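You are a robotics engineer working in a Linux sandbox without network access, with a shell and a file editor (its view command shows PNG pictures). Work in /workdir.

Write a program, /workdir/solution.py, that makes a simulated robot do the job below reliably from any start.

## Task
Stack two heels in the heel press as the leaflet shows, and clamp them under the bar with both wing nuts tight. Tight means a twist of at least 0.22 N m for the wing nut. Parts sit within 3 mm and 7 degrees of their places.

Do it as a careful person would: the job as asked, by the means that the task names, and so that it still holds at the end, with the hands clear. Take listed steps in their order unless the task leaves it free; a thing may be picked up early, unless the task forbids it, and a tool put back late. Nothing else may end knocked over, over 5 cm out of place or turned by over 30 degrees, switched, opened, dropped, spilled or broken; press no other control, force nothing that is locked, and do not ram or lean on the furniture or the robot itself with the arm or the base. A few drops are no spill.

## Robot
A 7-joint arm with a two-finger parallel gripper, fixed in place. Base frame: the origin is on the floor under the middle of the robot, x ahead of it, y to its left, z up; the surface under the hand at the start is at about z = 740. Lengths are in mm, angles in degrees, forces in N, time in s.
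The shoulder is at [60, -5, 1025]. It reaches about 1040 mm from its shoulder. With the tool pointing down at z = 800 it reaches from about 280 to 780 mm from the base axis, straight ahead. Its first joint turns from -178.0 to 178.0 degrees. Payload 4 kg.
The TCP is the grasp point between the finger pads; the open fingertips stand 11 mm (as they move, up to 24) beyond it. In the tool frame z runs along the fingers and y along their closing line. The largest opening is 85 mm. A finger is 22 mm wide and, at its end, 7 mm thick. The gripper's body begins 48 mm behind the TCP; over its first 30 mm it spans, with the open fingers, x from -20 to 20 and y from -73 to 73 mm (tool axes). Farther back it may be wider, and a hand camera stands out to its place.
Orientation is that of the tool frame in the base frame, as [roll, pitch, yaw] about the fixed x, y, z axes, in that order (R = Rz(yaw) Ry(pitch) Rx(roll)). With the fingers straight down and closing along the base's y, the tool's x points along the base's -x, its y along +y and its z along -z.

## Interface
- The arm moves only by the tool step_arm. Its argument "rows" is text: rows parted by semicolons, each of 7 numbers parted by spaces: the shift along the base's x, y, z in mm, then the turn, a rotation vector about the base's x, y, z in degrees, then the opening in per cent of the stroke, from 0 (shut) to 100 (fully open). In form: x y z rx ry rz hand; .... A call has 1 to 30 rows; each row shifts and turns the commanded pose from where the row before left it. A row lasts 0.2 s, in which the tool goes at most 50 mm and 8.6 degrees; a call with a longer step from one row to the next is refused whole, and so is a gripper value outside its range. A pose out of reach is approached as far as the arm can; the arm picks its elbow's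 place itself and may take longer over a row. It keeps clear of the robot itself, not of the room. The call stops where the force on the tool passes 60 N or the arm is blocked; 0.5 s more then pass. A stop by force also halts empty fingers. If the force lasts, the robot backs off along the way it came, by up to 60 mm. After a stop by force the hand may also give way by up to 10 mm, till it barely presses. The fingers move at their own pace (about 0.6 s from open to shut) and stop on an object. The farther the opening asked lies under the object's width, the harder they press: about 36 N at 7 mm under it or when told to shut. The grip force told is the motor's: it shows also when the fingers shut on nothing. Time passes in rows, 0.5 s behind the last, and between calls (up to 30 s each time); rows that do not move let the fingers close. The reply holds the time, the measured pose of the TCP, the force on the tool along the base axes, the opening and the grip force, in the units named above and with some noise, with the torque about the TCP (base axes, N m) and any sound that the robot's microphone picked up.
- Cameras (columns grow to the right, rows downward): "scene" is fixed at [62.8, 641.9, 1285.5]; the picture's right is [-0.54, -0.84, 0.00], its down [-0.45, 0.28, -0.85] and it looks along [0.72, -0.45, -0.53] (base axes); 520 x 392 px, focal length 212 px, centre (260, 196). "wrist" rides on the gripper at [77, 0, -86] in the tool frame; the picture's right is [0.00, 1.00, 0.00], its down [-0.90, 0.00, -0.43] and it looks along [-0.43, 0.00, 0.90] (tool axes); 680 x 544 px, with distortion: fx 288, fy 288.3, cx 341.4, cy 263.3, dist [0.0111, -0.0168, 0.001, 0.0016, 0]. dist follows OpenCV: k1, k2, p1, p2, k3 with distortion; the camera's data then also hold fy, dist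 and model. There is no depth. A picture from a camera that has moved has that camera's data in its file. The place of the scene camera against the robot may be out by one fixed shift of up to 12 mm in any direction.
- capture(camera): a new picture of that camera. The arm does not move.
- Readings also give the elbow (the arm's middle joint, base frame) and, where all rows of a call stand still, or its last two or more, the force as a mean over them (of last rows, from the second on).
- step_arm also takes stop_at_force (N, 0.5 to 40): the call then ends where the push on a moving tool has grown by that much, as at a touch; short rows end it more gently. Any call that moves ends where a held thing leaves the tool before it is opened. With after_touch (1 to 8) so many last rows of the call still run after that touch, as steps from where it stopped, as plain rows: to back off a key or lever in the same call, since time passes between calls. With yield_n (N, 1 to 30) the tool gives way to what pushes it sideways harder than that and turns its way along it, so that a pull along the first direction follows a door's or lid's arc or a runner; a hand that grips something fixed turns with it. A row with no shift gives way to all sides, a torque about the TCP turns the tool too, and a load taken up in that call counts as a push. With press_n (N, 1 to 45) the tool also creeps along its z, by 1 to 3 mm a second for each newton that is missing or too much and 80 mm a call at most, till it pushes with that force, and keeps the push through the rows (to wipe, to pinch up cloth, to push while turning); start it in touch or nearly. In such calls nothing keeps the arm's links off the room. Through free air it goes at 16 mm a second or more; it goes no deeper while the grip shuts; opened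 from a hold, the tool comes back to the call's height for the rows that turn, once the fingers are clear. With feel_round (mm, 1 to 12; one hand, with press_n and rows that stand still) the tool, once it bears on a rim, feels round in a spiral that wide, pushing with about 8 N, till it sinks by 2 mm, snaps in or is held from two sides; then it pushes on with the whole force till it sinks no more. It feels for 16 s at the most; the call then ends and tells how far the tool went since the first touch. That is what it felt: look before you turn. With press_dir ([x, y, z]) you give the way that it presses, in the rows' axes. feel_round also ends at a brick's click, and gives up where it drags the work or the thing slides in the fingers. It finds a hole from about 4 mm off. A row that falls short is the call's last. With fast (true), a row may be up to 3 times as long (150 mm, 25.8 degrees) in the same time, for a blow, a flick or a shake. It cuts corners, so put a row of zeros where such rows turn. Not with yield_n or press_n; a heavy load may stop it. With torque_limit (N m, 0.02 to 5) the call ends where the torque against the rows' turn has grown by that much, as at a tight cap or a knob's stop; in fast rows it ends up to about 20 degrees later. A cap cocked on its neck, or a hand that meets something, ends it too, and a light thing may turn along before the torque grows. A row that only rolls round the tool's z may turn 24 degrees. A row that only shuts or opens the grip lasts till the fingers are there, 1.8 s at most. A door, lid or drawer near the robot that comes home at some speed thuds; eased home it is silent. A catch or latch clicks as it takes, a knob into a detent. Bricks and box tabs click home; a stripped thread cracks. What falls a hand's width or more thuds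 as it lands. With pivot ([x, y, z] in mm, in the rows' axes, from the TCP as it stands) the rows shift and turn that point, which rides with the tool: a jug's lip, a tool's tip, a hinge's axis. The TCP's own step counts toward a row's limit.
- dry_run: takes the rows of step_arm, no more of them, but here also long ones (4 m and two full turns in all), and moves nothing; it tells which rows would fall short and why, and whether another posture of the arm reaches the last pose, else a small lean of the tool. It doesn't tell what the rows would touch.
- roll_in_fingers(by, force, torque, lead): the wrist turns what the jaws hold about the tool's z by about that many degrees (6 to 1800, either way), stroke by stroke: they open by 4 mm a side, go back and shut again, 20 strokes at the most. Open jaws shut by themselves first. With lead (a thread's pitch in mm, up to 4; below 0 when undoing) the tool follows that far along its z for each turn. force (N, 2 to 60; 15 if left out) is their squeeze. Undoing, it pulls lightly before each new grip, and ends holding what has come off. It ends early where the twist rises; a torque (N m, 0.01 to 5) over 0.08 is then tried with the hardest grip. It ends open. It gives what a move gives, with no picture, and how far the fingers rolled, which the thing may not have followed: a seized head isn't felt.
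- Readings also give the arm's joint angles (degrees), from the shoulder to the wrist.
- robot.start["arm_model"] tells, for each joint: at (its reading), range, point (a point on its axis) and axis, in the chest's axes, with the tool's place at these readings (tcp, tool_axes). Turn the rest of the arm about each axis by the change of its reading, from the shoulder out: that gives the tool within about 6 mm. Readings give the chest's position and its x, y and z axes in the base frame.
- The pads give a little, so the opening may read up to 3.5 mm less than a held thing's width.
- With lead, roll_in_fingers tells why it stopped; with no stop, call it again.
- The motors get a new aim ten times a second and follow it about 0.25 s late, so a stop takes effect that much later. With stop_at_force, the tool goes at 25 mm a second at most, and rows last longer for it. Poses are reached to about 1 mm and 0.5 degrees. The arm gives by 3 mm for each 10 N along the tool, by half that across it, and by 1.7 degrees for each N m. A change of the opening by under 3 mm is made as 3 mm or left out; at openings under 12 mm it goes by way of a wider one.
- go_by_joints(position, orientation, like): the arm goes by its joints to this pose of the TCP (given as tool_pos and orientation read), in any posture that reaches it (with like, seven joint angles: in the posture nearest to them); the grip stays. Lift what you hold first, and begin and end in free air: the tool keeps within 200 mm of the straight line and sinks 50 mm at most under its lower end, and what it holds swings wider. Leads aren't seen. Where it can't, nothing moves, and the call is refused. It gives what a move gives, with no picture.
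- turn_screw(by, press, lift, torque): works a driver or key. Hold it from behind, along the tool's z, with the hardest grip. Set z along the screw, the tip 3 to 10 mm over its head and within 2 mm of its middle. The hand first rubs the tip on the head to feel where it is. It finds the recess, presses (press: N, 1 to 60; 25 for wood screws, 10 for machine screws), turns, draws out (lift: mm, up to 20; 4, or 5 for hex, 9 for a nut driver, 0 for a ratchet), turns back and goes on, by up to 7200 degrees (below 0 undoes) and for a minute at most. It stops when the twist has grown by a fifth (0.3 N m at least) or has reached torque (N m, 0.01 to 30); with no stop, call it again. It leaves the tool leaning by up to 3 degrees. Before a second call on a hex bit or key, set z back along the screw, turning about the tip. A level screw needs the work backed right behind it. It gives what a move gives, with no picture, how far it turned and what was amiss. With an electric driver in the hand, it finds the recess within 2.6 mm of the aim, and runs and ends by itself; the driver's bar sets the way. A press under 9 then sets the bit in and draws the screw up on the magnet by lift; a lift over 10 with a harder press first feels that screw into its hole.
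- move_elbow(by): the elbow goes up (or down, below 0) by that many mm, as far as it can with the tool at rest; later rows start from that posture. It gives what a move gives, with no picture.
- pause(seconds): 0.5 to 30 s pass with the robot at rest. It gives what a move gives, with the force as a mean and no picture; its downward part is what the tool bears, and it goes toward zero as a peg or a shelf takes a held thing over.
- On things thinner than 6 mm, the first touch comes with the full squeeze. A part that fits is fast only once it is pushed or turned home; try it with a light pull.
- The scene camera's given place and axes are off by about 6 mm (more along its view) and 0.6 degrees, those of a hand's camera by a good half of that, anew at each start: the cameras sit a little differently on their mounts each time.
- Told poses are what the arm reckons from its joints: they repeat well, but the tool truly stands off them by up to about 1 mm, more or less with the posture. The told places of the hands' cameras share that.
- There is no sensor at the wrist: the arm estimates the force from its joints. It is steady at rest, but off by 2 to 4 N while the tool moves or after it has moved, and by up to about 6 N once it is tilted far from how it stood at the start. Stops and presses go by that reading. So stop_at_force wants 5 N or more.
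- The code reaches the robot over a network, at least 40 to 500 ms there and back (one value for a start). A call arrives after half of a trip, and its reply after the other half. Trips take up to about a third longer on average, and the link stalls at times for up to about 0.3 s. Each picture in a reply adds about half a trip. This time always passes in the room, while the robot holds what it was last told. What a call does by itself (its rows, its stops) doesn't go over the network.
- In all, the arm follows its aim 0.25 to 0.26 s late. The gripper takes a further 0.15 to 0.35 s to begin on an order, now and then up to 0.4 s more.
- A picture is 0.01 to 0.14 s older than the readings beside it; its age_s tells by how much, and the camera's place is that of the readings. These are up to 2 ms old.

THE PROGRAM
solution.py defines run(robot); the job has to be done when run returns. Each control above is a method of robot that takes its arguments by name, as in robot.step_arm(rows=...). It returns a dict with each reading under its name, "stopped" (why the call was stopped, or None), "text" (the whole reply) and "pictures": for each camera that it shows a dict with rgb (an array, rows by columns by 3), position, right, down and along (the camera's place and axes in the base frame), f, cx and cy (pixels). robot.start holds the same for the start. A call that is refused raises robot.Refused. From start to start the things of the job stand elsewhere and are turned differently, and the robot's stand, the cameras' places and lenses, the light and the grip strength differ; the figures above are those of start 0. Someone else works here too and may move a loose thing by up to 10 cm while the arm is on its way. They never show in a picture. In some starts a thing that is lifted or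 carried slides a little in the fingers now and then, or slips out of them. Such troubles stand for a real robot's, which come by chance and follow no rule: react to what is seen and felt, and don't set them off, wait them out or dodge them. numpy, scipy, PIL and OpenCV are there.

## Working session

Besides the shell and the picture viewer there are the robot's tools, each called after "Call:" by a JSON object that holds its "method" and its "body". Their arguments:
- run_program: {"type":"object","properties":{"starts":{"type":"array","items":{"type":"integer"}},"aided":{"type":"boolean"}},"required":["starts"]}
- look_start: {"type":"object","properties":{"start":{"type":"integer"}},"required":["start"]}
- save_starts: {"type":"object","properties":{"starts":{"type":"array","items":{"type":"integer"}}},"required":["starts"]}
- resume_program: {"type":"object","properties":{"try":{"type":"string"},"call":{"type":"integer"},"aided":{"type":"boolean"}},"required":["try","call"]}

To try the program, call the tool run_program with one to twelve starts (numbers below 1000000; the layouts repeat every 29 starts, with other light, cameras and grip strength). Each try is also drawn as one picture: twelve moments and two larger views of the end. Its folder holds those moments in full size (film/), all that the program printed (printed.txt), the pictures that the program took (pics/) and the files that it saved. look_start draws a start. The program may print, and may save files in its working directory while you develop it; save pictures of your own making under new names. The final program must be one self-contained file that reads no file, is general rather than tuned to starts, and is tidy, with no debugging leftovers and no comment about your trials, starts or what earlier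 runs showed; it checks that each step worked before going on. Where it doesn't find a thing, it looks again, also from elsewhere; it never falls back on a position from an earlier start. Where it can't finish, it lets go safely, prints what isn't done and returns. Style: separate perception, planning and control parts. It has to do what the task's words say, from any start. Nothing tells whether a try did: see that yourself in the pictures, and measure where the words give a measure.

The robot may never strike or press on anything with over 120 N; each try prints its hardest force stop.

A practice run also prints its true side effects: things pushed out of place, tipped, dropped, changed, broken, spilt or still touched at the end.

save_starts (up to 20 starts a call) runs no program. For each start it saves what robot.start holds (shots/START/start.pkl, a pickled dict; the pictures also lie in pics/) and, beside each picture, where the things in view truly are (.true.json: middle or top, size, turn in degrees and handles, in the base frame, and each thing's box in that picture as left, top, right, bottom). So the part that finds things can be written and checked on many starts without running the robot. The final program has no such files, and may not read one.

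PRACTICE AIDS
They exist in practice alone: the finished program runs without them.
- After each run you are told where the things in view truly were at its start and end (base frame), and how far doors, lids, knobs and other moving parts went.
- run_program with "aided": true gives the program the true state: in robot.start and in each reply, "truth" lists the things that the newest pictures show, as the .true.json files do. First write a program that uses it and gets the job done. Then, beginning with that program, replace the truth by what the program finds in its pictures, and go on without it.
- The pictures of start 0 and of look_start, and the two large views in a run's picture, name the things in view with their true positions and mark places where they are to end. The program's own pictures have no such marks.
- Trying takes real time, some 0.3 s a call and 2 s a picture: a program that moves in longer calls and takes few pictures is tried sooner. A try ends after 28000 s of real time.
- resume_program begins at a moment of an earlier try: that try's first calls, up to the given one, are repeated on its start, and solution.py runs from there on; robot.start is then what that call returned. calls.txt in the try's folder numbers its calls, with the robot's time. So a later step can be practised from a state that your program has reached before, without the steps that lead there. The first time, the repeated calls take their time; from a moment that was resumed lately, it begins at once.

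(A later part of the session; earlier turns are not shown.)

```bash
cd /workdir; cat src/p0*.py src/p1*.py
```

```text
"""Stack two heels in the heel press, lay the bar on them and tighten both wing nuts.

The file has five parts: models, perception, planning, control and the job itself.
Lengths are in mm, angles in degrees; poses are 4 x 4 matrices in the base frame.
"""
import functools
import itertools
from dataclasses import dataclass, replace

import cv2
import numpy as np
from scipy.optimize import least_squares
from scipy.spatial import cKDTree
from scipy.spatial.transform import Rotation


# ======================================================================================
# Models: poses, the hand, the press and the parts
# ======================================================================================

class Trouble(Exception):
    """A step did not work; the message says what was seen or felt."""


def shift(x=0.0, y=0.0, z=0.0):
    pose = np.eye(4)
    pose[:3, 3] = x, y, z
    return pose


def turn(x=0.0, y=0.0, z=0.0):
    """The pose of a rotation vector."""
    pose = np.eye(4)
    pose[:3, :3] = cv2.Rodrigues(np.radians([x, y, z], dtype=float))[0]
    return pose


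def nudge(six):
    """The pose of three shifts and a rotation vector."""
    return shift(*six[:3]) @ turn(*six[3:])


def inverse(pose):
    return np.linalg.inv(pose)


def apply(pose, points):
    return np.asarray(points, float) @ pose[:3, :3].T + pose[:3, 3]


def difference(start, goal):
    """Shift and rotation vector, along the base axes, that lead from one pose to another."""
    rotation = Rotation.from_matrix(goal[:3, :3] @ start[:3, :3].T)
    return np.r_[goal[:3, 3] - start[:3, 3], rotation.as_rotvec(degrees=True)]


def stepped(pose, row):
    """A pose after a shift and a turn along the base axes; the reverse of difference."""
    return shift(*(pose[:3, 3] + row[:3])) @ turn(*row[3:]) @ shift(*-pose[:3, 3]) @ pose


def distance(a, b):
    return float(np.linalg.norm(a[:3, 3] - b[:3, 3]))


def mismatch(points, others):
    """How far each point lies from the nearest of some others."""
    return cKDTree(others).query(points)[0]


def wrap(angle):
    return (angle + 180.0) % 360.0 - 180.0


def yaw_of(pose):
    """The direction of a pose's x axis, judged by its y axis, which stays level under a tilt."""
    return float(np.degrees(np.arctan2(-pose[0, 1], pose[1, 1])))


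def slant_of(pose):
    """The angle between a pose's z axis and the vertical."""
    return float(np.degrees(np.arccos(np.clip(pose[2, 2], -1, 1))))


def level(x, y, z, yaw):
    return shift(x, y, z) @ turn(z=yaw)


def raised(pose, height):
    return shift(z=height) @ pose


def at_height(pose, z):
    return raised(pose, z - pose[2, 3])


def backed(tool, by):
    """A tool pose drawn back from a grip: upward, as far as that goes without moving toward either finger."""
    up = (0, 0, 1) - tool[2, 1] * tool[:3, 1]
    return shift(*(by * up / np.linalg.norm(up))) @ tool


DOWN = turn(x=180)


def tool_pose(point, heading, tilt=0.0):
    """Fingers down, the camera on the side of heading; a tilt swings the fingers to that side."""
    return level(*point, heading) @ turn(y=-tilt) @ DOWN


BENCH_Z = 740.0
SHOULDER = np.array([60.0, 0.0, 1025.0])
STROKE = 85.0


def fingertip_z(opening):
    """How far the fingertips stand beyond the TCP; they swing forward as they shut."""
    return np.sqrt(57.15 ** 2 - (opening / 2 - 4.9) ** 2) - 32.5


@functools.lru_cache(maxsize=None)
def hand_boxes(opening):
    """Boxes (lower and upper corners, tool frame) that enclose the hand; fingers first."""
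    y, tip = opening / 2, fingertip_z(opening)
    finger = [((-11, y, tip - 38), (11, y + 7, tip)),
              ((-9, y + 7, tip - 38), (9, y + 12, tip - 7)),
              ((-14, y + 1, tip - 57), (14, y + 18, tip - 37)),
              ((-14, y + 18, tip - 62), (14, y + 31, tip - 44)),
              ((-20, 0.4 * y + 4, tip - 80), (20, 0.5 * y + 52, tip - 57)),
              ((-20, 30, -92), (20, 71, tip - 80))]
    mirrored = [((lo[0], -hi[1], lo[2]), (hi[0], -lo[1], hi[2])) for lo, hi in finger]
    body = [((-20, -42, -100), (20, 42, -48)),
            ((-42, -42, -330), (42, 42, -100)),
            ((-53, -19, -120), (-20, 19, -82)),
            ((38, -46, -172), (86, 46, -138)),
            ((38, -22, -122), (103, 22, -82))]
    return np.array(finger + mirrored + body, float)


def circle(centre, radius, count):
    """Points on a level circle, and their outward normals."""
    angle = (np.arange(count) + 0.5) * 2 * np.pi / count
    normals = np.c_[np.cos(angle), np.sin(angle), np.zeros(count)]
    return np.add(centre, radius * normals), normals


def along_polygon(corners, spacing):
    """Evenly spaced points on an anticlockwise level polygon, and their outward normals."""
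    corners = np.asarray(corners, float)
    sides = np.roll(corners, -1, 0) - corners
    lengths = np.linalg.norm(sides, axis=1)
    ends = np.cumsum(lengths)
    count = int(ends[-1] / spacing)
    run = (np.arange(count) + 0.5) * ends[-1] / count
    side = np.searchsorted(ends, run)
    ahead = sides[side] / lengths[side, None]
    points = corners[side] + ahead * (run - ends[side] + lengths[side])[:, None]
    return np.c_[points, np.zeros(count)], np.c_[ahead[:, 1], -ahead[:, 0], np.zeros(count)]


def rectangle(half_x, half_y):
    return np.array([(half_x, -half_y), (half_x, half_y), (-half_x, half_y), (-half_x, -half_y)], float)


def heel_outline(width, margin=0.0):
    """A heel's outline about the middle of its two pin holes; x points to its round back."""
    radius, corner = width / 2 + margin, width / 2 - 1.5 + margin
    angle = np.radians(np.linspace(-90, 90, 37))
    back = np.c_[width / 2 - 19 + radius * np.cos(angle), radius * np.sin(angle)]
    across = np.linspace(1, -1, 13)
    return np.r_[back, np.c_[-18 - margin - 2 * across ** 2, corner * across]]


# The press, about the middle of its plate's top; x points away from its lettering.
PLATE = rectangle(54, 134)
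PLATE_HEIGHT = 16.0
SCREWS = [(x, y, 0.5) for x in (-43, 43) for y in (-124, 124)]
HEEL_PLACES = (46.0, -46.0)
PIN_HOLES = (10.0, -10.0)
PIN_HEIGHT = 40.7
STUD_X, STUD_PLACES, STUD_HEIGHT = 3.0, (108.0, -108.0), 63.3
LEAD = 1.25
CAUGHT_DEPTH = 3.0  # How far a nut sits down its stud once the thread has caught.

# The leaflet is a tent card: half its width, half its depth and its height.
LEAFLET = (210.0, 96.5, 265.0)

# Picture channels. A model edge names the one that falls from its inside to its outside;
# the last two stand for a step either way in brightness or in warmth.
BRIGHT, WARM, DARK, ANY_LIGHT, ANY_WARMTH = range(5)


@dataclass
class Edges:
    """Points on a thing's edges; seen from the camera, the inside lies left of each tangent."""
    points: np.ndarray
    tangents: np.ndarray
    channels: np.ndarray
    weights: np.ndarray

    @staticmethod
    def flat(points, normals, channels, weight=1.0):
        ones = np.ones(len(points))
        return Edges(points, np.cross((0, 0, 1), normals), (channels * ones).astype(int), weight * ones)

    @staticmethod
    def join(*groups):
        return Edges(*(np.concatenate(columns) for columns in zip(*(vars(group).values() for group in groups))))

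    def only(self, chosen):
        return Edges(*(column[chosen] for column in vars(self).values()))


def press_edges(_eye):
    """The screws' sockets and both sides of the printed heel outlines."""
    groups = [Edges.flat(*circle(screw, 1.9, 12), DARK, 2.0) for screw in SCREWS]
    for y in HEEL_PLACES:
        points, normals = along_polygon(heel_outline(58, 1.9) + (0, y), 5.0)
        groups.append(Edges.flat(points + 0.9 * normals, normals, BRIGHT, 0.3))
        groups.append(Edges.flat(points - 0.9 * normals, normals, DARK, 0.3))
    return Edges.join(*groups)


def leaflet_edges(_eye):
    """The foot and the sides of the leaflet's front face, about the middle of its foot."""
    half, depth, height = LEAFLET
    slope = np.hypot(depth, height)
    points, normals = along_polygon(rectangle(slope / 2, half) + (slope / 2, 0), 12.0)
    face = turn(y=-np.degrees(np.arctan2(height, depth)))
    edges = Edges.flat(points, normals, BRIGHT).only(points[:, 0] < 0.7 * slope)
    return Edges(apply(face, edges.points), apply(face, edges.tangents), edges.channels, edges.weights)


@dataclass
class Pinch:
    """A place on a part for the pads: the middle between them, the turn of their line from y, and their gap.

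    With doubt, it holds less surely; only some pinches leave the fingers room in the press.
    A roll of a quarter turn lays their line along the part's z. In a rough pinch the gap may end up smaller.
    """
    point: tuple
    yaw: float
    width: float
    doubt: float = 0.0
    fits_press: bool = False
    tilts: tuple = (0, 15, -15, 25, -25, 35, 45)
    roll: float = 0.0
    rough: bool = False

    @property
    def jaws(self):
        return level(*self.point, self.yaw) @ turn(x=self.roll)


class Slab:
    """A flat part; its frame lies in its underside.

    Its hull is points on its rims, and its shell adds some on its top. Its body and corners are a few points
    inside it and on its edges, for a quick comparison with a picture. Over its core it can be pressed on.
    """
    CHAMFER = 0.3

    def __init__(self, name, colour, outline, thickness, holes, hole_radius, pinches):
        self.name, self.colour, self.outline, self.thickness = name, colour, outline, thickness
        self.holes, self.hole_radius, self.pinches = holes, hole_radius, pinches
        long = colour == "metal"
        self.middle = self.core = np.r_[(outline.min(0) + outline.max(0)) / 2, thickness / 2]
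        self.rests, self.flip = [np.eye(4)], shift(z=thickness) @ turn(x=180)
        self.rim, self.normals = along_polygon(outline, 5.0 if long else 2.5)
        top = self.rim + (0, 0, thickness)
        self.hull = np.r_[self.rim, top]
        self.shell = np.concatenate([self.hull] + [(top - inset * self.normals)[::2] for inset in (7, 14)])
        rim, normals = along_polygon(outline, 18.0 if long else 7.0)
        self.corners = Edges.join(*(Edges.flat(rim + (0, 0, z), normals, ANY_LIGHT) for z in (0, thickness)))
        self.body = np.concatenate([rim - inset * normals + (0, 0, z)
                                    for inset, z in ((2, 1), (2, thickness - 1), (11, thickness / 2))])
        offsets = [(0, 0, 0), *([(0, 30, 0), (0, -30, 0)] if long else circle((0, 0, 0), 13, 6)[0])]
        self.fallen_pinches = pinches + [
            Pinch(tuple(self.middle + offset), 0, thickness, 1 + np.linalg.norm(offset) / 6, roll=roll)
            for roll in (90, -90) for offset in offsets]

    def faces(self):
        """Point sets whose pictures make up the part's patch of colour."""
        return [np.c_[self.outline, np.full(len(self.outline), self.thickness)]]

    def edges(self, eye):
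        top = self.rim + (0, 0, self.thickness)
        wall = ((eye - top) * self.normals).sum(1) * self.thickness / max(eye[2], 30.0)
        if self.colour == "black":
            rim = Edges.flat(np.where(wall[:, None] > 0, self.rim, top), self.normals, DARK, np.where(wall > 0, 0.6, 1))
        elif self.colour == "metal":
            rim = Edges.flat(top - self.CHAMFER * self.normals, self.normals, ANY_LIGHT)
        else:
            rim = Edges.flat(top, self.normals, np.where(wall > 1, BRIGHT, WARM), np.where(abs(wall) < 1, 0.5, 1))
        return Edges.join(rim, *(Edges.flat(*circle((0, y, self.thickness), self.hole_radius, 16), DARK, 2.0)
                                 for y in self.holes))

    def edges_askew(self, eye):
        """Edges for any attitude and background: of the face toward the eye, and the far rim where the wall shows."""
        near = self.thickness * (eye[2] > self.thickness / 2)
        wall = ((eye - self.rim) * self.normals).sum(1) > 0.12 * abs(eye[2])
        outer = ANY_LIGHT if self.colour in ("black", "metal") else ANY_WARMTH
        holes = self.holes if abs(eye[2]) > 0.5 * np.linalg.norm(eye) else ()
        return Edges.join(
            Edges.flat(self.rim + (0, 0, near), self.normals, np.where(wall, ANY_LIGHT, outer), np.where(wall, 0.3, 1)),
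            Edges.flat(self.rim + (0, 0, self.thickness - near), self.normals, outer).only(wall),
            *(Edges.flat(*circle((0, y, near), self.hole_radius, 16), ANY_LIGHT, 1.5) for y in holes))


class WingNut:
    """Its frame lies in its foot, with z along the thread and y along the wings."""
    name, colour = "wing nut", "brass"
    RADIUS, LENGTH, SPAN, TIP_Z = 8.5, 12.0, 42.0, 15.5
    WING = [(7.0, 3.0), (11.0, 3.3), (20.9, 12.5), (21.0, 18.5), (19.2, 21.4), (16.0, 22.0), (12.2, 21.3), (7.0, 11.0)]
    middle, core = np.array([0, 0, 11.0]), np.array([0, 0, 5.0])
    LYING, UPRIGHT = shift(z=RADIUS) @ turn(y=90), np.eye(4)
    ON_WINGS = shift(z=13.9) @ turn(y=125)
    rests = [LYING, LYING @ turn(z=19), LYING @ turn(z=-19), ON_WINGS, UPRIGHT]
    pinches = [Pinch((0, 0, TIP_Z), 0, SPAN, 0, True), Pinch((0, 0, TIP_Z), 180, SPAN, 0, True)]
    lying_pinches = [Pinch((0, 0, z), yaw, 42.0, 2, tilts=(0,)) for z in (10, 21) for yaw in (0, 180)]
    lying_pinches += [Pinch((0, 0, 10), 0, 20.0, 4, tilts=(0, 12, 24, 32, -12, -24), roll=roll, rough=True)
                      for roll in (90, -90)]
    fallen_pinches = pinches + lying_pinches[-2:] + [Pinch((0, 0, 7), yaw, 17.0, 1) for yaw in (90, -90)]
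    fallen_pinches += [Pinch((0, y, 15), yaw, 3.2, 8) for y in (20, -20) for yaw in (90, -90)]

    def __init__(self):
        hub = np.concatenate([circle((0, 0, z), self.RADIUS, 24)[0] for z in (0, self.LENGTH)])
        wing = np.array([(x, y, z) for x in (-1.6, 1.6) for y, z in self.WING])
        self.pieces = [hub, wing, wing * (1, -1, 1)]
        self.hull = self.shell = np.concatenate(self.pieces)
        self.body = np.concatenate([0.82 * each + 0.18 * each.mean(0) for each in (hub[::2], *self.pieces[1:])])
        self.edges_askew = self.edges

    def faces(self):
        return [piece[cv2.convexHull(piece[:, axes].astype(np.float32), returnPoints=False).ravel()]
                for piece in self.pieces for axes in ([0, 1], [1, 2], [0, 2])]

    def silhouette(self, eye):
        facing = np.linalg.inv(Rotation.align_vectors([eye - self.middle], [(0, 0, 1)])[0].as_matrix())

        def flatten(points):
            local = (points - eye) @ facing.T
            return (local[:, :2] * 100 / -local[:, 2:]).astype(np.float32)

        rings = [piece[cv2.convexHull(flatten(piece), returnPoints=False).ravel()] for piece in self.pieces]
        points, tangents = [], []
        for ring in rings:
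            others = [flatten(other) for other in rings if other is not ring]
            for a, b in zip(ring, np.roll(ring, -1, 0)):
                length = np.linalg.norm(np.diff(flatten(np.array([a, b])), axis=0)) * np.linalg.norm(eye) / 100
                count = int(length / 1.5 + 0.6)
                along = a + np.outer((np.arange(count) + 0.5) / max(count, 1), b - a)
                for point, flat in zip(along, flatten(along).tolist()):
< truncated lines 354-695 >
... height, step, half):
    """A picture of a part's patch of colour on the level plane at a height, centred under its middle."""
    patch = np.zeros((2 * half + 1,) * 2, np.uint8)
    for face in kind.faces():
        rays = apply(pose, face) - eye
        points = eye[:2] + rays[:, :2] * (height - eye[2]) / rays[:, 2:] - apply(pose, kind.middle)[:2]
        cv2.fillPoly(patch, [np.round((points / step + half) * 16).astype(np.int32)], 1, shift=4)
    return patch


def resting(kind, rest, point, yaw, floor):
    """The pose of a part that rests on the floor in a given way, with its middle over a point."""
    return level(point[0], point[1], floor, yaw) @ shift(*-apply(rest, kind.middle)[:2]) @ rest


def match_patches(view, kind, near, floor):
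    """Poses near a point at which a part's shape covers its colour, and little of it lies around."""
    step, half, height = 1.25, 32, floor + 9
    sheet = Sheet(view, shift(near[0], near[1], height), 85, 85, step)
    mask = colour_mask(sheet, kind.colour).astype(np.float32)
    guesses = []
    for rest in kind.rests:
        best, angle = -1.0, 0.0
        for yaw in range(0, 360, 8):
            patch = patch_of(kind, resting(kind, rest, near, yaw, floor), view.eye, height, step, half)
            ring = cv2.dilate(patch, np.ones((7, 7))) - patch
            score = cv2.filter2D(mask, -1, np.float32(patch / patch.sum() - ring / ring.sum()),
                                 borderType=cv2.BORDER_CONSTANT)
            best, angle = np.maximum(best, score), np.where(score > best, yaw, angle)
        peaks = (best >= cv2.dilate(np.float32(best), np.ones((25, 25))) - 1e-6) & (best > 0.45)
        for row, column in zip(*np.nonzero(peaks)):
            point = sheet.points[row, column]
            guesses.append((best[row, column], resting(kind, rest, point, angle[row, column], floor)))
    return guesses


def bar_guesses(sheet):
    """Poses of the bar at pairs of dark spots that lie as far apart as its holes."""
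    light = np.log(sheet.rgb.mean(2) + 0.1)
    size = int(18 / sheet.step) | 1
    window = np.ones((size, size))
    depth = cv2.GaussianBlur(cv2.morphologyEx(light, cv2.MORPH_BLACKHAT, window), (0, 0), 2.5 / sheet.step)
    spots = (depth >= cv2.dilate(depth, window)) & (depth > 0.3) & sheet.seen
    around = cv2.morphologyEx(sheet.rgb.min(2), cv2.MORPH_CLOSE, window)
    for a, b in itertools.combinations(sheet.points[spots & (around > 0.6)], 2):
        if abs(np.linalg.norm(a - b) - 2 * STUD_PLACES[0]) < 6:
            yield level(*(a + b)[:2] / 2, a[2] - BAR.thickness, np.degrees(np.arctan2(*(a - b)[1::-1])) + 90)


def fit_resting(view, part):
    """The pose of a part that rests about where it is thought to; a lying nut may have rolled."""
    kind, pivot = part.kind, level(*part.middle, yaw_of(part.pose))
    spread = (5, 5, 0.6, 8, 3, 10) if part.lying else (5, 5, 0.3, 0.1, 0.1, 10)
    best = None
    for yaw in (0,) if kind is BAR else (0, 18, -18):
        fit = fit_model([view], kind.edges, pivot @ turn(z=yaw) @ inverse(pivot) @ part.pose, spread, pivot=pivot)
        if best is None or fit.support > best.support:
            best = fit
        if not 0.35 < best.support < 0.85:
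            break
    return best


def fit_stacked(view, part):
    """The pose of a flat part in the press, where things of any colour may lie beneath it."""
    def outline(eye):
        edges = part.kind.edges(eye).only(slice(len(part.kind.rim)))
        edges.channels[edges.channels == WARM] = ANY_WARMTH
        return edges

    return fit_model([view], outline, part.pose, (2, 2, 0.3, 0.1, 0.1, 3), (3, 2, 1.5, 1))


def rate_guess(view, part, match):
    """Fit a part from a guess whose patch of colour matches to some degree; returns its merit and its pose.

    From above, a nut on its wings looks like one on its side, which is the commoner rest.
    """
    fit = fit_resting(view, part)
    sound = fit.support > (0.58 if part.kind is NUT else 0.68) and fit.seen > 0.75 and match + fit.support > 1.3
    return sound * (match + fit.support - 0.17 * (slant_of(fit.pose) > 110)), Part(part.kind, fit.pose)


def find_again(view, part, floor):
    """The present pose of a part that should be about where it was, or None; a nut may rest in another way."""
    if part.kind is not NUT:
        fit = fit_resting(view, part)
        return fit.pose if fit.support > 0.65 else None
    guesses = [(match, Part(NUT, pose)) for match, pose in match_patches(view, NUT, part.middle, floor)]
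    rated = [rate_guess(view, guess, match) for match, guess in guesses
             if np.linalg.norm(guess.middle - part.middle) < 20]
    merit, found = max(rated, key=lambda item: item[0], default=(0, None))
    return found.pose if merit else None


def find_parts(view, kinds, allowed, floor):
    """The loose parts of some kinds that a view shows, the best first; allowed tells where to look for them."""
    span = 1.3 * (view.eye[2] - floor)
    sheet = Sheet(view, shift(*view.eye[:2], floor + 9), span, span, span / 330)
    candidates = []
    for colour in sorted({kind.colour for kind in kinds} - {"metal"}):
        for area, near in blobs(sheet, colour_mask(sheet, colour)):
            if (60 < area < 1500 if colour == "brass" else 900 < area < 9000) and allowed(near):
                candidates += [(score, Part(kind, guess)) for kind in kinds if kind.colour == colour
                               for score, guess in match_patches(view, kind, near, floor)]
    if BAR in kinds:
        sheet = Sheet(view, raised(sheet.plane, 3), span, span, sheet.step)
        candidates += [(0.8, Part(BAR, guess)) for guess in bar_guesses(sheet)
                       if all(allowed(end) for end in apply(guess, [(0, y, 12) for y in STUD_PLACES]))]
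    rated = [rate_guess(view, part, match) for match, part in candidates if allowed(part.middle)]
    found = []
    for merit, part in sorted(rated, key=lambda item: -item[0]):
        if merit and all(np.linalg.norm(part.middle - other.middle) > 18 for other in found):
            found.append(part)
    return found


def fit_held(view, kind, expected, pinch):
    """The pose of a part in the fingers, where rubber is squashed.

    One view tells too little of its depth, so a slide toward the fingertips shows as a shift toward the camera.
    """
    pivot = shift(*(apply(expected, pinch.point) - view.tool[:3, 3])) @ view.tool
    squeeze = min(1, view.opening / pinch.width) if kind is TIP else 1
    squash = pinch.jaws @ np.diag([1, squeeze, 1, 1]) @ inverse(pinch.jaws)
    spread = (3, 1, 0.05, 0.2, 1.5 if kind is BAR else 0.3, 2)
    fit = fit_model([view], kind.edges, expected @ squash, spread, pivot=pivot)
    return replace(fit, pose=fit.pose @ inverse(squash))


def unexplained(sheet, colour, known):
    """The sheet's pixels of a colour; they count little where a known part of that colour is to be seen."""
    covered = np.zeros(sheet.seen.shape, np.uint8)
    for part in sorted(known, key=lambda part: part.middle[2]):
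        outline = cv2.convexHull(sheet.pixels(apply(part.pose, part.kind.hull)).round().astype(np.int32))
        cv2.fillConvexPoly(covered, outline, int(part.kind.colour == colour))
    return np.float32(colour_mask(sheet, colour) * (1 - 0.6 * cv2.dilate(covered, np.ones((5, 5)))))


class Clues:
    """What one view tells of a fallen part: where its colour is, and where steps run in each of eight directions."""

    def __init__(self, view, kind, plane, half, known):
        self.kind, self.sheet = kind, Sheet(view, plane, half, half, 1.25)
        self.colour = cv2.GaussianBlur(unexplained(self.sheet, kind.colour, known), (0, 0), 1.0)
        self.sheet.seen[[0, -1]] = self.sheet.seen[:, [0, -1]] = False
        rgb = cv2.GaussianBlur(np.sqrt(self.sheet.rgb), (0, 0), 0.8)
        gx, gy = (cv2.Sobel(rgb, -1, *order, scale=1 / 8) for order in ((1, 0), (0, 1)))
        slopes = [np.linalg.norm(gx * float(np.sin(angle)) - gy * float(np.cos(angle)), axis=2)
                  for angle in (np.arange(8) + 0.5) * np.pi / 8]
        steps = [np.clip((slopes[index] - 1.5 * slopes[index - 4]) / 0.04, 0, 1) for index in range(8)]
        self.steps = {blur: np.array([cv2.GaussianBlur(cv2.dilate(step, np.ones((blur, blur))), (0, 0), blur / 3)
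                                      for step in steps]) for blur in (7, 3)}

    def _cells(self, points):
        pixels = (self.sheet.pixels(points) + 0.5).astype(np.int32).clip(0, len(self.colour) - 1)
        return pixels[..., 1], pixels[..., 0]

    def tally(self, body, corners, tangents, blur):
        """For many poses, the shares of body points seen and coloured, and of corner points seen and on steps.

        A nut has no sharp edges, so its colour counts twice.
        """
        cells = self._cells(body)
        shares = [self.sheet.seen[cells].mean(1), self.colour[cells].mean(1)]
        if self.kind is NUT:
            return np.array(shares + shares)
        ahead = self.sheet.pixels(corners + tangents) - self.sheet.pixels(corners)
        direction = np.floor(np.arctan2(ahead[..., 1], ahead[..., 0]) * (8 / np.pi)).astype(np.int32) % 8
        cells = self._cells(corners)
        seen = self.sheet.seen[cells]
        return np.array(shares + [seen.mean(1), (self.steps[blur][(direction, *cells)] * seen).mean(1)])


def fallen_guesses(views, kind, near, known, floor):
    """Scores and poses near a point, in any attitude, that match all views; the best first.

    Many poses are drawn at random; the most promising ones then climb by ever smaller random changes.
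    """
    reach, half, count = (110, 260, 60000) if kind is BAR else (35, 105, 15000)
    clues = [Clues(view, kind, shift(near[0], near[1], floor + 20), half, known) for view in views]
    rims, ways = (kind.body, kind.body) if kind is NUT else (kind.corners.points, kind.corners.tangents)
    local = [np.float32(points) for points in (kind.body - kind.middle, rims - kind.middle, ways)]
    taken = [part.middle for part in known] + [(0, 0, 0)]

    def rate(middles, turns, blur):
        body, corners, tangents = (points @ np.float32(turns.as_matrix()).transpose(0, 2, 1) for points in local)
        body, corners = (points + np.float32(middles)[:, None] for points in (body, corners))
        seen, coloured, traced, on_steps = sum(clue.tally(body, corners, tangents, blur) for clue in clues)
        likeness = coloured / np.maximum(seen, 1.5) * (0.3 + on_steps / np.maximum(traced, 1.5)) / 1.3
        return likeness - (floor - body[..., 2].min(1)).clip(0) / 30 - (1 - mismatch(middles, taken) / 8).clip(0)

    rng = np.random.default_rng(0)
    heights = floor + 4 + rng.exponential(18, count).clip(0, 75)
    middles = np.c_[near[:2] + rng.uniform(-reach, reach, (count, 2)), heights]
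    leans = rng.normal(size=(count, 2)) * rng.choice([5, 20, 60], (count, 1))
    if kind is BAR:
        leans[:, 1] = rng.normal(0, 6, count)
    turns = Rotation.from_euler("yxz", np.c_[leans, rng.uniform(0, 360, count)], degrees=True)
    best, brood = np.argsort(-rate(middles, turns, 7))[:60], 30
    for size in np.geomspace(1, 0.08, 14):
        parents = np.repeat(best, brood)
        change = size * rng.normal(size=(len(parents), 6)) * (rng.random((len(parents), 6)) < 0.6)
        change *= (4, 20, 5, 4, 30, 4) if kind is BAR else (5, 5, 5, 20, 20, 25)
        change[::brood] = 0
        middles = middles[parents] + turns[parents].apply(change[:, :3])
        turns = turns[parents] * Rotation.from_rotvec(change[:, 3:], degrees=True)
        scores = rate(middles, turns, 7 if size > 0.4 else 3)
        best = scores.reshape(-1, brood).argmax(1) + brood * np.arange(len(best))
    return [(scores[index], nudge(np.r_[middles[index], turns[index].as_rotvec(degrees=True)]) @ shift(*-kind.middle))
            for index in best[np.argsort(-scores[best])]]


def fit_fallen(views, kind, near, known, floor):
    """The merit and the pose of a part of a kind that lies near a point in any attitude; the merit may be 0.

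    Colour tells little of a nut's attitude, so its plain rests on the bench and on the press's plate are tried first.
    """
    guesses, tried, found = fallen_guesses(views, kind, near, known, floor), [], [(0.0, None)]
    if kind is NUT:
        rests = [(match, pose) for view in views[:2] for z in (0, PLATE_HEIGHT)
                 for match, pose in match_patches(view, NUT, near, floor + z)
                 if np.linalg.norm(pose[:2, 3] - near[:2]) < 40]
        guesses = [(guesses[0][0], pose) for _, pose in sorted(rests, key=lambda rest: -rest[0])[:8]] + guesses
    for score, guess in guesses:
        points = apply(guess, kind.hull)
        fresh = all(mismatch(points, other).mean() > 1.5 for other in tried)
        if fresh and score > 0.4 and len(tried) < (16 if kind is NUT else 4):
            tried.append(points)
            pivot = guess @ shift(*kind.middle)
            fit = fit_model(views, kind.edges_askew, guess, (4, 4, 4, 10, 10, 10), (3, 2, 1.5, 1), pivot)
            if fit.support > 0.55 and fit.seen > 0.3 and fit.support + score > (1.47 if kind is BAR else 1.27):
                found.append((fit.support + score, fit.pose))
    return max(found, key=lambda item: item[0])


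def is_flipped(view, part):
    """Whether a heel tip has its ribs away from its z axis: the other face shows two dark holes."""
    above = apply(inverse(part.pose), view.eye)[2] > TIP.thickness / 2
    line = Sheet(view, part.pose @ shift(z=TIP.thickness * above), 1, 17, 1.0).rgb.mean((1, 2))
    holed = max(line[16 + int(y):19 + int(y)].mean() for y in PIN_HOLES) < 0.86 * np.median(line)
    return bool(above == holed)


def find_fallen(views, kinds, near, known, floor):
    """The part of one of some kinds that close views show near a point, or None."""
    fits = [(*fit_fallen(views, kind, near, known, floor), kind) for kind in kinds]
    _, pose, kind = max(fits, key=lambda item: item[0])
    if pose is None:
        return None
    part = Part(kind, pose if kind is NUT or pose[2, 2] > 0 else pose @ kind.flip, askew=True)
    points = apply(part.pose, kind.hull)
    view = max(views, key=lambda each: each.sees(points).mean() + abs(apply(inverse(part.pose), each.eye)[2]) / 1000)
    rest = find_again(view, Part(kind, resting(kind, np.eye(4), part.middle, yaw_of(part.pose), floor)), floor)
    if rest is not None and mismatch(points, apply(rest, kind.hull)).max() < 3.5:
        part = Part(kind, rest)
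    part.flipped = kind is TIP and is_flipped(view, part)
    return part


def stains(view, colour, known, floor):
    """Points at which a view shows a patch of a colour that no known part accounts for, the largest first."""
    span = 1.3 * (view.eye[2] - floor)
    sheet = Sheet(view, shift(*view.eye[:2], floor + 20), span, span, span / 330)
    least, most = {"brass": (40, 1500), "metal": (0, 0)}.get(colour, (200, 9000))
    return [point for area, point in blobs(sheet, unexplained(sheet, colour, known) > 0.7) if least < area < most]
```

```bash
cd /workdir; sed -n 352,420p src/p0*.py; sed -n 1,280p src/p1*.py
```

```text
                along = a + np.outer((np.arange(count) + 0.5) / max(count, 1), b - a)
                for point, flat in zip(along, flatten(along).tolist()):
                    if all(cv2.pointPolygonTest(other, flat, True) < -0.3 for other in others):
                        points.append(point)
                        tangents.append((b - a) / np.linalg.norm(b - a))
        return Edges(np.array(points), np.array(tangents), np.full(len(points), WARM), np.ones(len(points)))

    def edges(self, eye):
        """The silhouette, and the rim and the bore of that end of the hub which faces the eye."""
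        centre = np.array([0, 0, self.LENGTH * (eye[2] > 0)])
        toward = (eye - centre) / np.linalg.norm(eye - centre)
        rim, normals = circle(centre, self.RADIUS, 36)
        inner = (normals @ toward > 0.25) & (np.abs(rim[:, 0]) > 3) & (abs(toward[2]) > 0.15)
        bore = Edges.flat(*circle(centre, 4.0, 16), ANY_LIGHT).only(slice(16 * (abs(toward[2]) > 0.6)))
        return Edges.join(self.silhouette(eye), Edges.flat(rim, normals, ANY_LIGHT).only(inner), bore)


def heel_layer(name, colour, width, thickness, holes):
    """Between the press's studs the fingers have room only at a heel's breast and back, not at its sides."""
    radius, z = width / 2, thickness - 2.5
    pinches = [Pinch((radius - 19.5, 0, z), yaw, width + 1, 0, True) for yaw in (90, -90)]
    pinches += [Pinch((radius - 23, 0, z), yaw, width) for yaw in (0, 180)]
    for side in (1, -1):
        corner = np.array([-radius - 1, side * (radius - 1.5)])
        length = np.linalg.norm(corner)
        middle = (radius - 19, 0) + corner * (length - radius) / (2 * length)
        across = np.degrees(np.arctan2(corner[1], corner[0]))
        pinches += [Pinch((*middle, z), across + yaw, length + radius, 3) for yaw in (90, -90)]
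    return Slab(name, colour, heel_outline(width), thickness, holes, 2.5, pinches)


LIFTS = [heel_layer(f"{size} heel lift", colour, width, 9.0, PIN_HOLES)
         for size, colour, width in (("largest", "brown", 58), ("large", "tan", 54),
                                     ("medium", "brown", 50), ("small", "tan", 46))]
TIP = heel_layer("rubber heel tip", "black", 44, 8.0, ())
BAR = Slab("press bar", "metal", rectangle(14, 124), 12.0, STUD_PLACES, 4.8,
           [Pinch((0, side * y, 8), side * 90, 28, abs(y - 13) / 6, y > 0)
            for y in (13, 28, -5, -25) for side in (1, -1)])
NUT = WingNut()
LAYERS = LIFTS + [TIP]
KINDS = LAYERS + [BAR, NUT]

# The leaflet's steps: each part, and whether it goes on the left (0) or the right (1) of the press.
STEPS = [(kind, side) for kind in KINDS for side in ((0,) if kind is BAR else (0, 1))]


@dataclass(eq=False)
class Part:
    kind: object
    pose: np.ndarray
    askew: bool = False  # It does not rest on the bench in a plain way.
    flipped: bool = False  # A heel tip whose ribs face away from its z axis.

    @property
    def middle(self):
        return apply(self.pose, self.kind.middle)

    @property
    def lying(self):
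        return self.kind is NUT and slant_of(self.pose) > 45

    @property
    def wrong_way_up(self):
        return self.lying or self.flipped

    def lean(self, pose):
        """By how much the part would be off the right way up in a pose; only the nut and the tip have a top."""
        slant = slant_of(pose)
        return 180 - slant if self.flipped or (slant > 90 and self.kind not in (NUT, TIP)) else slant


# ======================================================================================
# Perception
# ======================================================================================

def hidden_by_hand(eye, points, opening, margin):
    """Which points the hand hides from an eye, all in the tool frame."""
    boxes = hand_boxes(round(opening))[:-1]
    rays = (points - eye)[:, None, :]
    rays = np.where(np.abs(rays) < 1e-9, 1e-9, rays)
    a, b = (boxes[:, 0] - margin - eye) / rays, (boxes[:, 1] + margin - eye) / rays
    enter, leave = np.minimum(a, b).max(2), np.maximum(a, b).min(2)
    return ((enter < leave) & (enter < 1) & (leave > 0)).any(1)


def told_camera(picture):
    pose = shift(*picture["position"])
    pose[:3, :3] = Rotation.from_matrix(np.array([picture["right"], picture["down"], picture["along"]]).T).as_matrix()
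    return pose


class View:
    """A picture of the wrist camera, with the camera's pose and the hand's state."""

    def __init__(self, picture, tool, opening, mount):
        self.told, self.tool, self.opening = told_camera(picture), tool, opening
        self.focal = np.array([picture["f"], picture.get("fy", picture["f"])])
        self.centre = np.array([picture["cx"], picture["cy"]])
        self.distortion = picture.get("dist", np.zeros(5))
        self.rgb = np.asarray(picture["rgb"], np.float32)
        self.remount(mount)
        self.free = self._free_pixels()
        gains = self._balance()
        self.rgb = np.minimum(self.rgb * gains, 255 * gains.min())
        red, green, blue = np.moveaxis(cv2.GaussianBlur(self.rgb, (0, 0), 0.7), -1, 0)
        light = (red + green + blue) / 3
        self.channels = np.dstack([light, 2 * (red - blue), -light])

    def remount(self, mount):
        """Set the camera's error on its mount: a pose in the camera's told frame."""
        self.camera = self.told @ mount
        self.eye = self.camera[:3, 3]

    def _free_pixels(self):
        rows, columns = self.rgb.shape[:2]
        u, v = np.meshgrid(np.arange(2, columns, 4), np.arange(2, rows, 4))
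        rays = np.c_[(np.c_[u.ravel(), v.ravel()] - self.centre) / self.focal, np.ones(u.size)]
        camera = inverse(self.tool) @ self.camera
        hidden = hidden_by_hand(camera[:3, 3], apply(camera, 400 * rays), self.opening, 3.0)
        free = (~hidden).reshape(u.shape).astype(np.uint8)
        return cv2.resize(free, (columns, rows), interpolation=cv2.INTER_NEAREST)

    def _balance(self):
        """Gains that make the bench, the commonest greyish surface, a neutral grey of 1."""
        pixels = self.rgb[self.free > 0][::7] + 1
        spread = np.log(pixels.max(1) / pixels.min(1))
        greyish = pixels[(spread < 0.3) & (pixels.mean(1) > 0.8 * np.median(pixels.mean(1)))]
        return (1 / np.median(greyish if len(greyish) > 200 else pixels, axis=0)).astype(np.float32)

    def project(self, points):
        local = (np.asarray(points, float) - self.eye) @ self.camera[:3, :3]
        depth = np.maximum(local[..., 2], 1e-3)
        x, y = np.clip(local[..., 0] / depth, -1.7, 1.7), np.clip(local[..., 1] / depth, -1.7, 1.7)
        k1, k2, p1, p2, k3 = self.distortion
        r2 = x * x + y * y
        gain = 1 + np.minimum(r2, 2.9) * (k1 + np.minimum(r2, 2.9) * (k2 + np.minimum(r2, 2.9) * k3))
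        bent = [x * gain + 2 * p1 * x * y + p2 * (r2 + 2 * x * x), y * gain + p1 * (r2 + 2 * y * y) + 2 * p2 * x * y]
        return np.stack(bent, -1) * self.focal + self.centre

    def sees(self, points, margin=1.0):
        """Which points lie in the picture and are not behind the hand."""
        u, v = self.project(points).T
        inside = (u > 4) & (v > 4) & (u < self.rgb.shape[1] - 5) & (v < self.rgb.shape[0] - 5)
        back = inverse(self.tool)
        return inside & ~hidden_by_hand(apply(back, self.eye), apply(back, points), self.opening, margin)


class Sheet:
    """A view redrawn to scale on a plane: columns run along the plane's x, rows along its y."""

    def __init__(self, view, plane, half_x, half_y, step):
        self.plane, self.step, self.eye = plane, step, view.eye
        x, y = np.meshgrid(np.arange(-half_x, half_x + step / 2, step), np.arange(-half_y, half_y + step / 2, step))
        self.corner = np.array([x[0, 0], y[0, 0]])
        self.points = apply(plane, np.stack([x, y, 0 * x], -1))
        pixels = view.project(self.points).astype(np.float32)
        self.rgb = cv2.remap(view.rgb, pixels, None, cv2.INTER_LINEAR, borderMode=cv2.BORDER_REPLICATE)
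        self.seen = cv2.remap(view.free, pixels, None, cv2.INTER_NEAREST) > 0

    def pixels(self, points):
        """The columns and rows at which points in space appear on a level sheet that is square with the base."""
        rays = points - self.eye.astype(points.dtype)
        scale = float(self.plane[2, 3] - self.eye[2]) / self.step / rays[..., 2:]
        return rays[..., :2] * scale + ((self.eye[:2] - self.points[0, 0, :2]) / self.step).astype(points.dtype)

    def pose_at(self, column, row, yaw=0.0):
        return self.plane @ level(*(self.corner + self.step * np.array([column, row])), 0, yaw)


def plate_candidates(view):
    """Poses of green patches that may be the press, those most like its plate first."""
    sheet = Sheet(view, shift(*view.eye[:2], BENCH_Z + PLATE_HEIGHT), 600, 600, 2.5)
    red, green, blue = np.moveaxis(cv2.GaussianBlur(sheet.rgb, (0, 0), 1.0) + 0.02, -1, 0)
    found = []
    for tint in (1.05, 1.1, 1.18):
        mask = ((green > tint * red) & (green > 0.98 * blue) & (green > 0.2) & sheet.seen).astype(np.uint8)
        mask = cv2.morphologyEx(mask, cv2.MORPH_CLOSE, np.ones((5, 5)))
        mask = cv2.morphologyEx(mask, cv2.MORPH_OPEN, np.ones((3, 3)))
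        for contour in cv2.findContours(mask, cv2.RETR_EXTERNAL, cv2.CHAIN_APPROX_SIMPLE)[0]:
            if cv2.contourArea(contour) * sheet.step ** 2 > 3000:
                centre, sides, angle = cv2.minAreaRect(contour)
                unlike = np.abs(np.sort(sides) * sheet.step - 2 * PLATE[1]).sum()
                found.append((unlike, sheet.pose_at(*centre, angle + 90 * (sides[0] > sides[1]))))
    return [pose for _, pose in sorted(found, key=lambda item: item[0])]


@dataclass
class Fit:
    """A model's pose, and the share of its visible edges that the picture bears out."""
    pose: np.ndarray
    support: float
    seen: float


def trace_edges(view, pose, edges, reach):
    """Search across the edges' pictures for the steps that they cause.

    Returns the visible edges, the steps' pixels, the directions of search and which steps were found.
    """
    edges = edges.only(view.sees(apply(pose, edges.points)))
    if len(edges.points) < 6:
        return edges.only(slice(0)), np.zeros((0, 2)), np.zeros((0, 2)), np.zeros(0, bool)
    pixels = view.project(apply(pose, edges.points))
    ahead = view.project(apply(pose, edges.points + 0.2 * edges.tangents)) - pixels
    ahead /= np.linalg.norm(ahead, axis=1, keepdims=True) + 1e-9
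    across = np.c_[-ahead[:, 1], ahead[:, 0]]
    reach = max(1.6, reach * view.focal[0] / np.linalg.norm(apply(pose, edges.points.mean(0)) - view.eye))
    offsets = np.arange(-np.ceil(2 * reach) - 3, np.ceil(2 * reach) + 4) / 2
    lines = pixels[:, None] + offsets[:, None] * across[:, None]
    profiles = sum(cv2.remap(view.channels, (lines + side * ahead[:, None]).astype(np.float32), None, cv2.INTER_CUBIC)
                   for side in (-0.8, 0, 0.8)) / 3
    rows = np.arange(len(pixels))
    profiles = profiles[rows, :, edges.channels % 3]
    fall = profiles[:, :-4] + profiles[:, 1:-3] - profiles[:, 3:-1] - profiles[:, 4:]
    fall = np.where(edges.channels[:, None] >= ANY_LIGHT, np.abs(fall), fall)
    before, at, after = fall[:, :-2], fall[:, 1:-1], fall[:, 2:]
    peaks = np.where((at >= before) & (at > after) & (at > 0.07), np.sqrt(np.abs(at)), 0)
    best = (peaks * np.exp(-0.5 * (offsets[3:-3] / reach) ** 2)).argmax(1)
    before, at, after = before[rows, best], at[rows, best], after[rows, best]
    fine = np.clip(0.25 * (after - before) / np.maximum(2 * at - before - after, 1e-6), -0.25, 0.25)
    return edges, pixels + (offsets[3:-3][best] + fine)[:, None] * across, across, peaks[rows, best] > 0


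def misfit(view, pose, trace):
    """How many pixels each model edge lies from its step in the picture."""
    edges, pixels, across, found = trace
    return ((view.project(apply(pose, edges.points)) - pixels) * across).sum(1) * found


def softened(errors, weights, scale):
    """Residuals whose squares grow only slowly beyond the scale, so that false steps count little."""
    return np.sign(errors) * np.sqrt(weights * np.log1p((errors / scale) ** 2)) * scale / 0.5


def fit_model(views, model, pose, spread, reaches=(4, 2.5, 1.5, 1), pivot=None):
    """Fit a model's edges to some pictures. The spread tells how far the pose may shift and turn, about a pivot."""
    pivot = shift(*pose[:3, 3]) if pivot is None else pivot
    spread, local = np.array(spread, float), inverse(pivot) @ pose
    change = np.zeros(6)
    for reach in reaches:
        models = [model(apply(inverse(pose), view.eye)) for view in views]
        traces = [trace_edges(view, pose, edges, reach) for view, edges in zip(views, models)]

        def residuals(change):
            trial = pivot @ nudge(change * spread) @ local
            return np.concatenate([softened(misfit(view, trial, trace), trace[0].weights, 0.3 + 0.3 * reach)
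                                   for view, trace in zip(views, traces)] + [change])

        change = least_squares(residuals, change, max_nfev=12, xtol=1e-4).x
        pose = pivot @ nudge(change * spread) @ local
    weights = np.concatenate([trace[0].weights for trace in traces])
    borne = np.concatenate([trace[3] & (np.abs(misfit(view, pose, trace)) < 1) for view, trace in zip(views, traces)])
    seen = len(weights) / sum(len(edges.points) for edges in models)
    return Fit(pose, float(weights @ borne / (weights.sum() + 1e-9)), seen)


def fit_press(view, guess):
    """The press's pose from a rough one, whichever way round it stands."""
    fits = [fit_model([view], press_edges, guess @ level(x, y, 0, yaw), (10, 10, 4, 0.3, 0.3, 3), (6, 4, 2.5, 1.5))
            for yaw in (0, 180) for x, y in ((0, 0), (-7, 0), (7, 0), (0, 7), (0, -7))]
    best = max(fits, key=lambda fit: fit.support * min(1, 2 * fit.seen))
    return Fit(level(*best.pose[:3, 3], yaw_of(best.pose)), best.support, best.seen)


def calibrate(views, press):
    """Solve for the camera's error on its mount and the press's pose, from views in different directions."""
    fits = [fit_press_near(view, press) for view in views]
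    good = [(view, fit) for view, fit in zip(views, fits) if fit.support > 0.6 and fit.seen > 0.5]
    if len(good) < 4:
        raise Trouble("the press was not seen well enough to calibrate the camera")
    traces = [trace_edges(view, fit.pose, press_edges(None), 1) for view, fit in good]
    spread = np.array([4, 4, 4, 0.5, 0.5, 0.5, 20, 20, 1, 5])

    def unpack(change):
        change = change * spread
        return nudge(change[:6]), level(*(press[:2, 3] + change[6:8]), BENCH_Z + PLATE_HEIGHT + change[8],
                                        yaw_of(press) + change[9])

    def residuals(change):
        mount, pose = unpack(change)
        errors = []
        for (view, _), trace in zip(good, traces):
            view.remount(mount)
            errors.append(softened(misfit(view, pose, trace), trace[0].weights / 20, 1.0))
        return np.concatenate(errors + [change])

    return unpack(least_squares(residuals, np.zeros(10)).x)


def fit_press_near(view, press):
    fits = [fit_model([view], press_edges, press @ shift(x, y), (6, 6, 4, 0.6, 0.6, 1), (5, 3, 2, 1.5, 1))
            for x, y in ((0, 0), (-4, -4), (4, 4), (-4, 4), (4, -4))]
    return max(fits, key=lambda fit: fit.support)


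def find_leaflet(views, press):
    """The pose of the middle of the leaflet's foot: a long, straight step from the bench up to white."""
    best, guess = 0.0, None
    for yaw in np.arange(-45, 46, 1.5):
        plane = at_height(press, BENCH_Z) @ level(200, 0, 0, yaw)
        total, count = 0, 0
        for view in views:
            sheet = Sheet(view, plane, 150, 510, 3.0)
            light = sheet.rgb.min(2)
            ratio = np.minimum(light[:, 6:], light[:, 4:-2]) / (np.maximum(light[:, :-6], light[:, 2:-4]) + 0.05)
            seen = sheet.seen[:, 6:] & sheet.seen[:, :-6]
            total, count = total + np.clip(5 * (ratio - 1), 0, 1) * seen, count + seen
        step = (total / np.maximum(count, 1)).astype(np.float32)
        length = int(2 * LEAFLET[0] / sheet.step)
        score = cv2.blur(step, (1, length)) * 1.8 - cv2.blur(step, (1, length + 40)) * 0.8 * (length + 40) / length
        row, column = np.unravel_index(score.argmax(), score.shape)
        if score[row, column] > best:
            best, guess = score[row, column], sheet.pose_at(column + 3, row)
    if best < 0.4:
        return None
    fits = [fit_model([view], leaflet_edges, guess, (5, 20, 0.01, 0.01, 0.01, 1), (25, 12, 6, 3)) for view in views]
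    return max(fits, key=lambda fit: fit.support * fit.seen).pose


def colour_mask(sheet, colour):
    """The sheet's pixels that have a part's colour."""
    red, green, blue = np.moveaxis(cv2.GaussianBlur(sheet.rgb, (0, 0), 0.7) + 0.01, -1, 0)
    light = (red + green + blue) / 3
    ruddy, golden = (red - green) / (red + green), (green - blue) / (green + blue)
    size = int(55 / sheet.step) | 1
    around = cv2.blur(cv2.morphologyEx(light, cv2.MORPH_CLOSE, np.ones((size, size))), (9, 9))
    return sheet.seen & {
        "brown": (ruddy > 0.12) & (golden < 0.2) & (golden > 0.02) & (light < 0.95),
        "tan": (ruddy > -0.02) & (ruddy < 0.15) & (golden > 0.08) & (golden < 0.25) & (light > 0.6 * around),
        "brass": (golden > 0.21) & (ruddy > -0.03) | (golden > 0.06) & (np.abs(ruddy) < 0.04) & (light > 1.15),
        "black": (light < 0.62 * around) & (np.abs(ruddy) < 0.07) & (np.abs(golden) < 0.1) & (light > 0.1),
        "metal": (np.abs(ruddy) < 0.04) & (np.abs(golden) < 0.06) & (light > 0.55),
    }[colour]


def blobs(sheet, mask):
    """The area and the middle of each patch in a mask, the largest first."""
    mask = cv2.morphologyEx(mask.astype(np.uint8), cv2.MORPH_OPEN, np.ones((3, 3)))
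    _, _, stats, centres = cv2.connectedComponentsWithStats(mask)
    areas = stats[1:, cv2.CC_STAT_AREA] * sheet.step ** 2
    return [(areas[index], sheet.pose_at(*centres[1 + index])[:3, 3]) for index in np.argsort(-areas)]


def patch_of(kind, pose, eye, height, step, half):
    """A picture of a part's patch of colour on the level plane at a height, centred under its middle."""
    patch = np.zeros((2 * half + 1,) * 2, np.uint8)
    for face in kind.faces():
        rays = apply(pose, face) - eye
        points = eye[:2] + rays[:, :2] * (height - eye[2]) / rays[:, 2:] - apply(pose, kind.middle)[:2]
```

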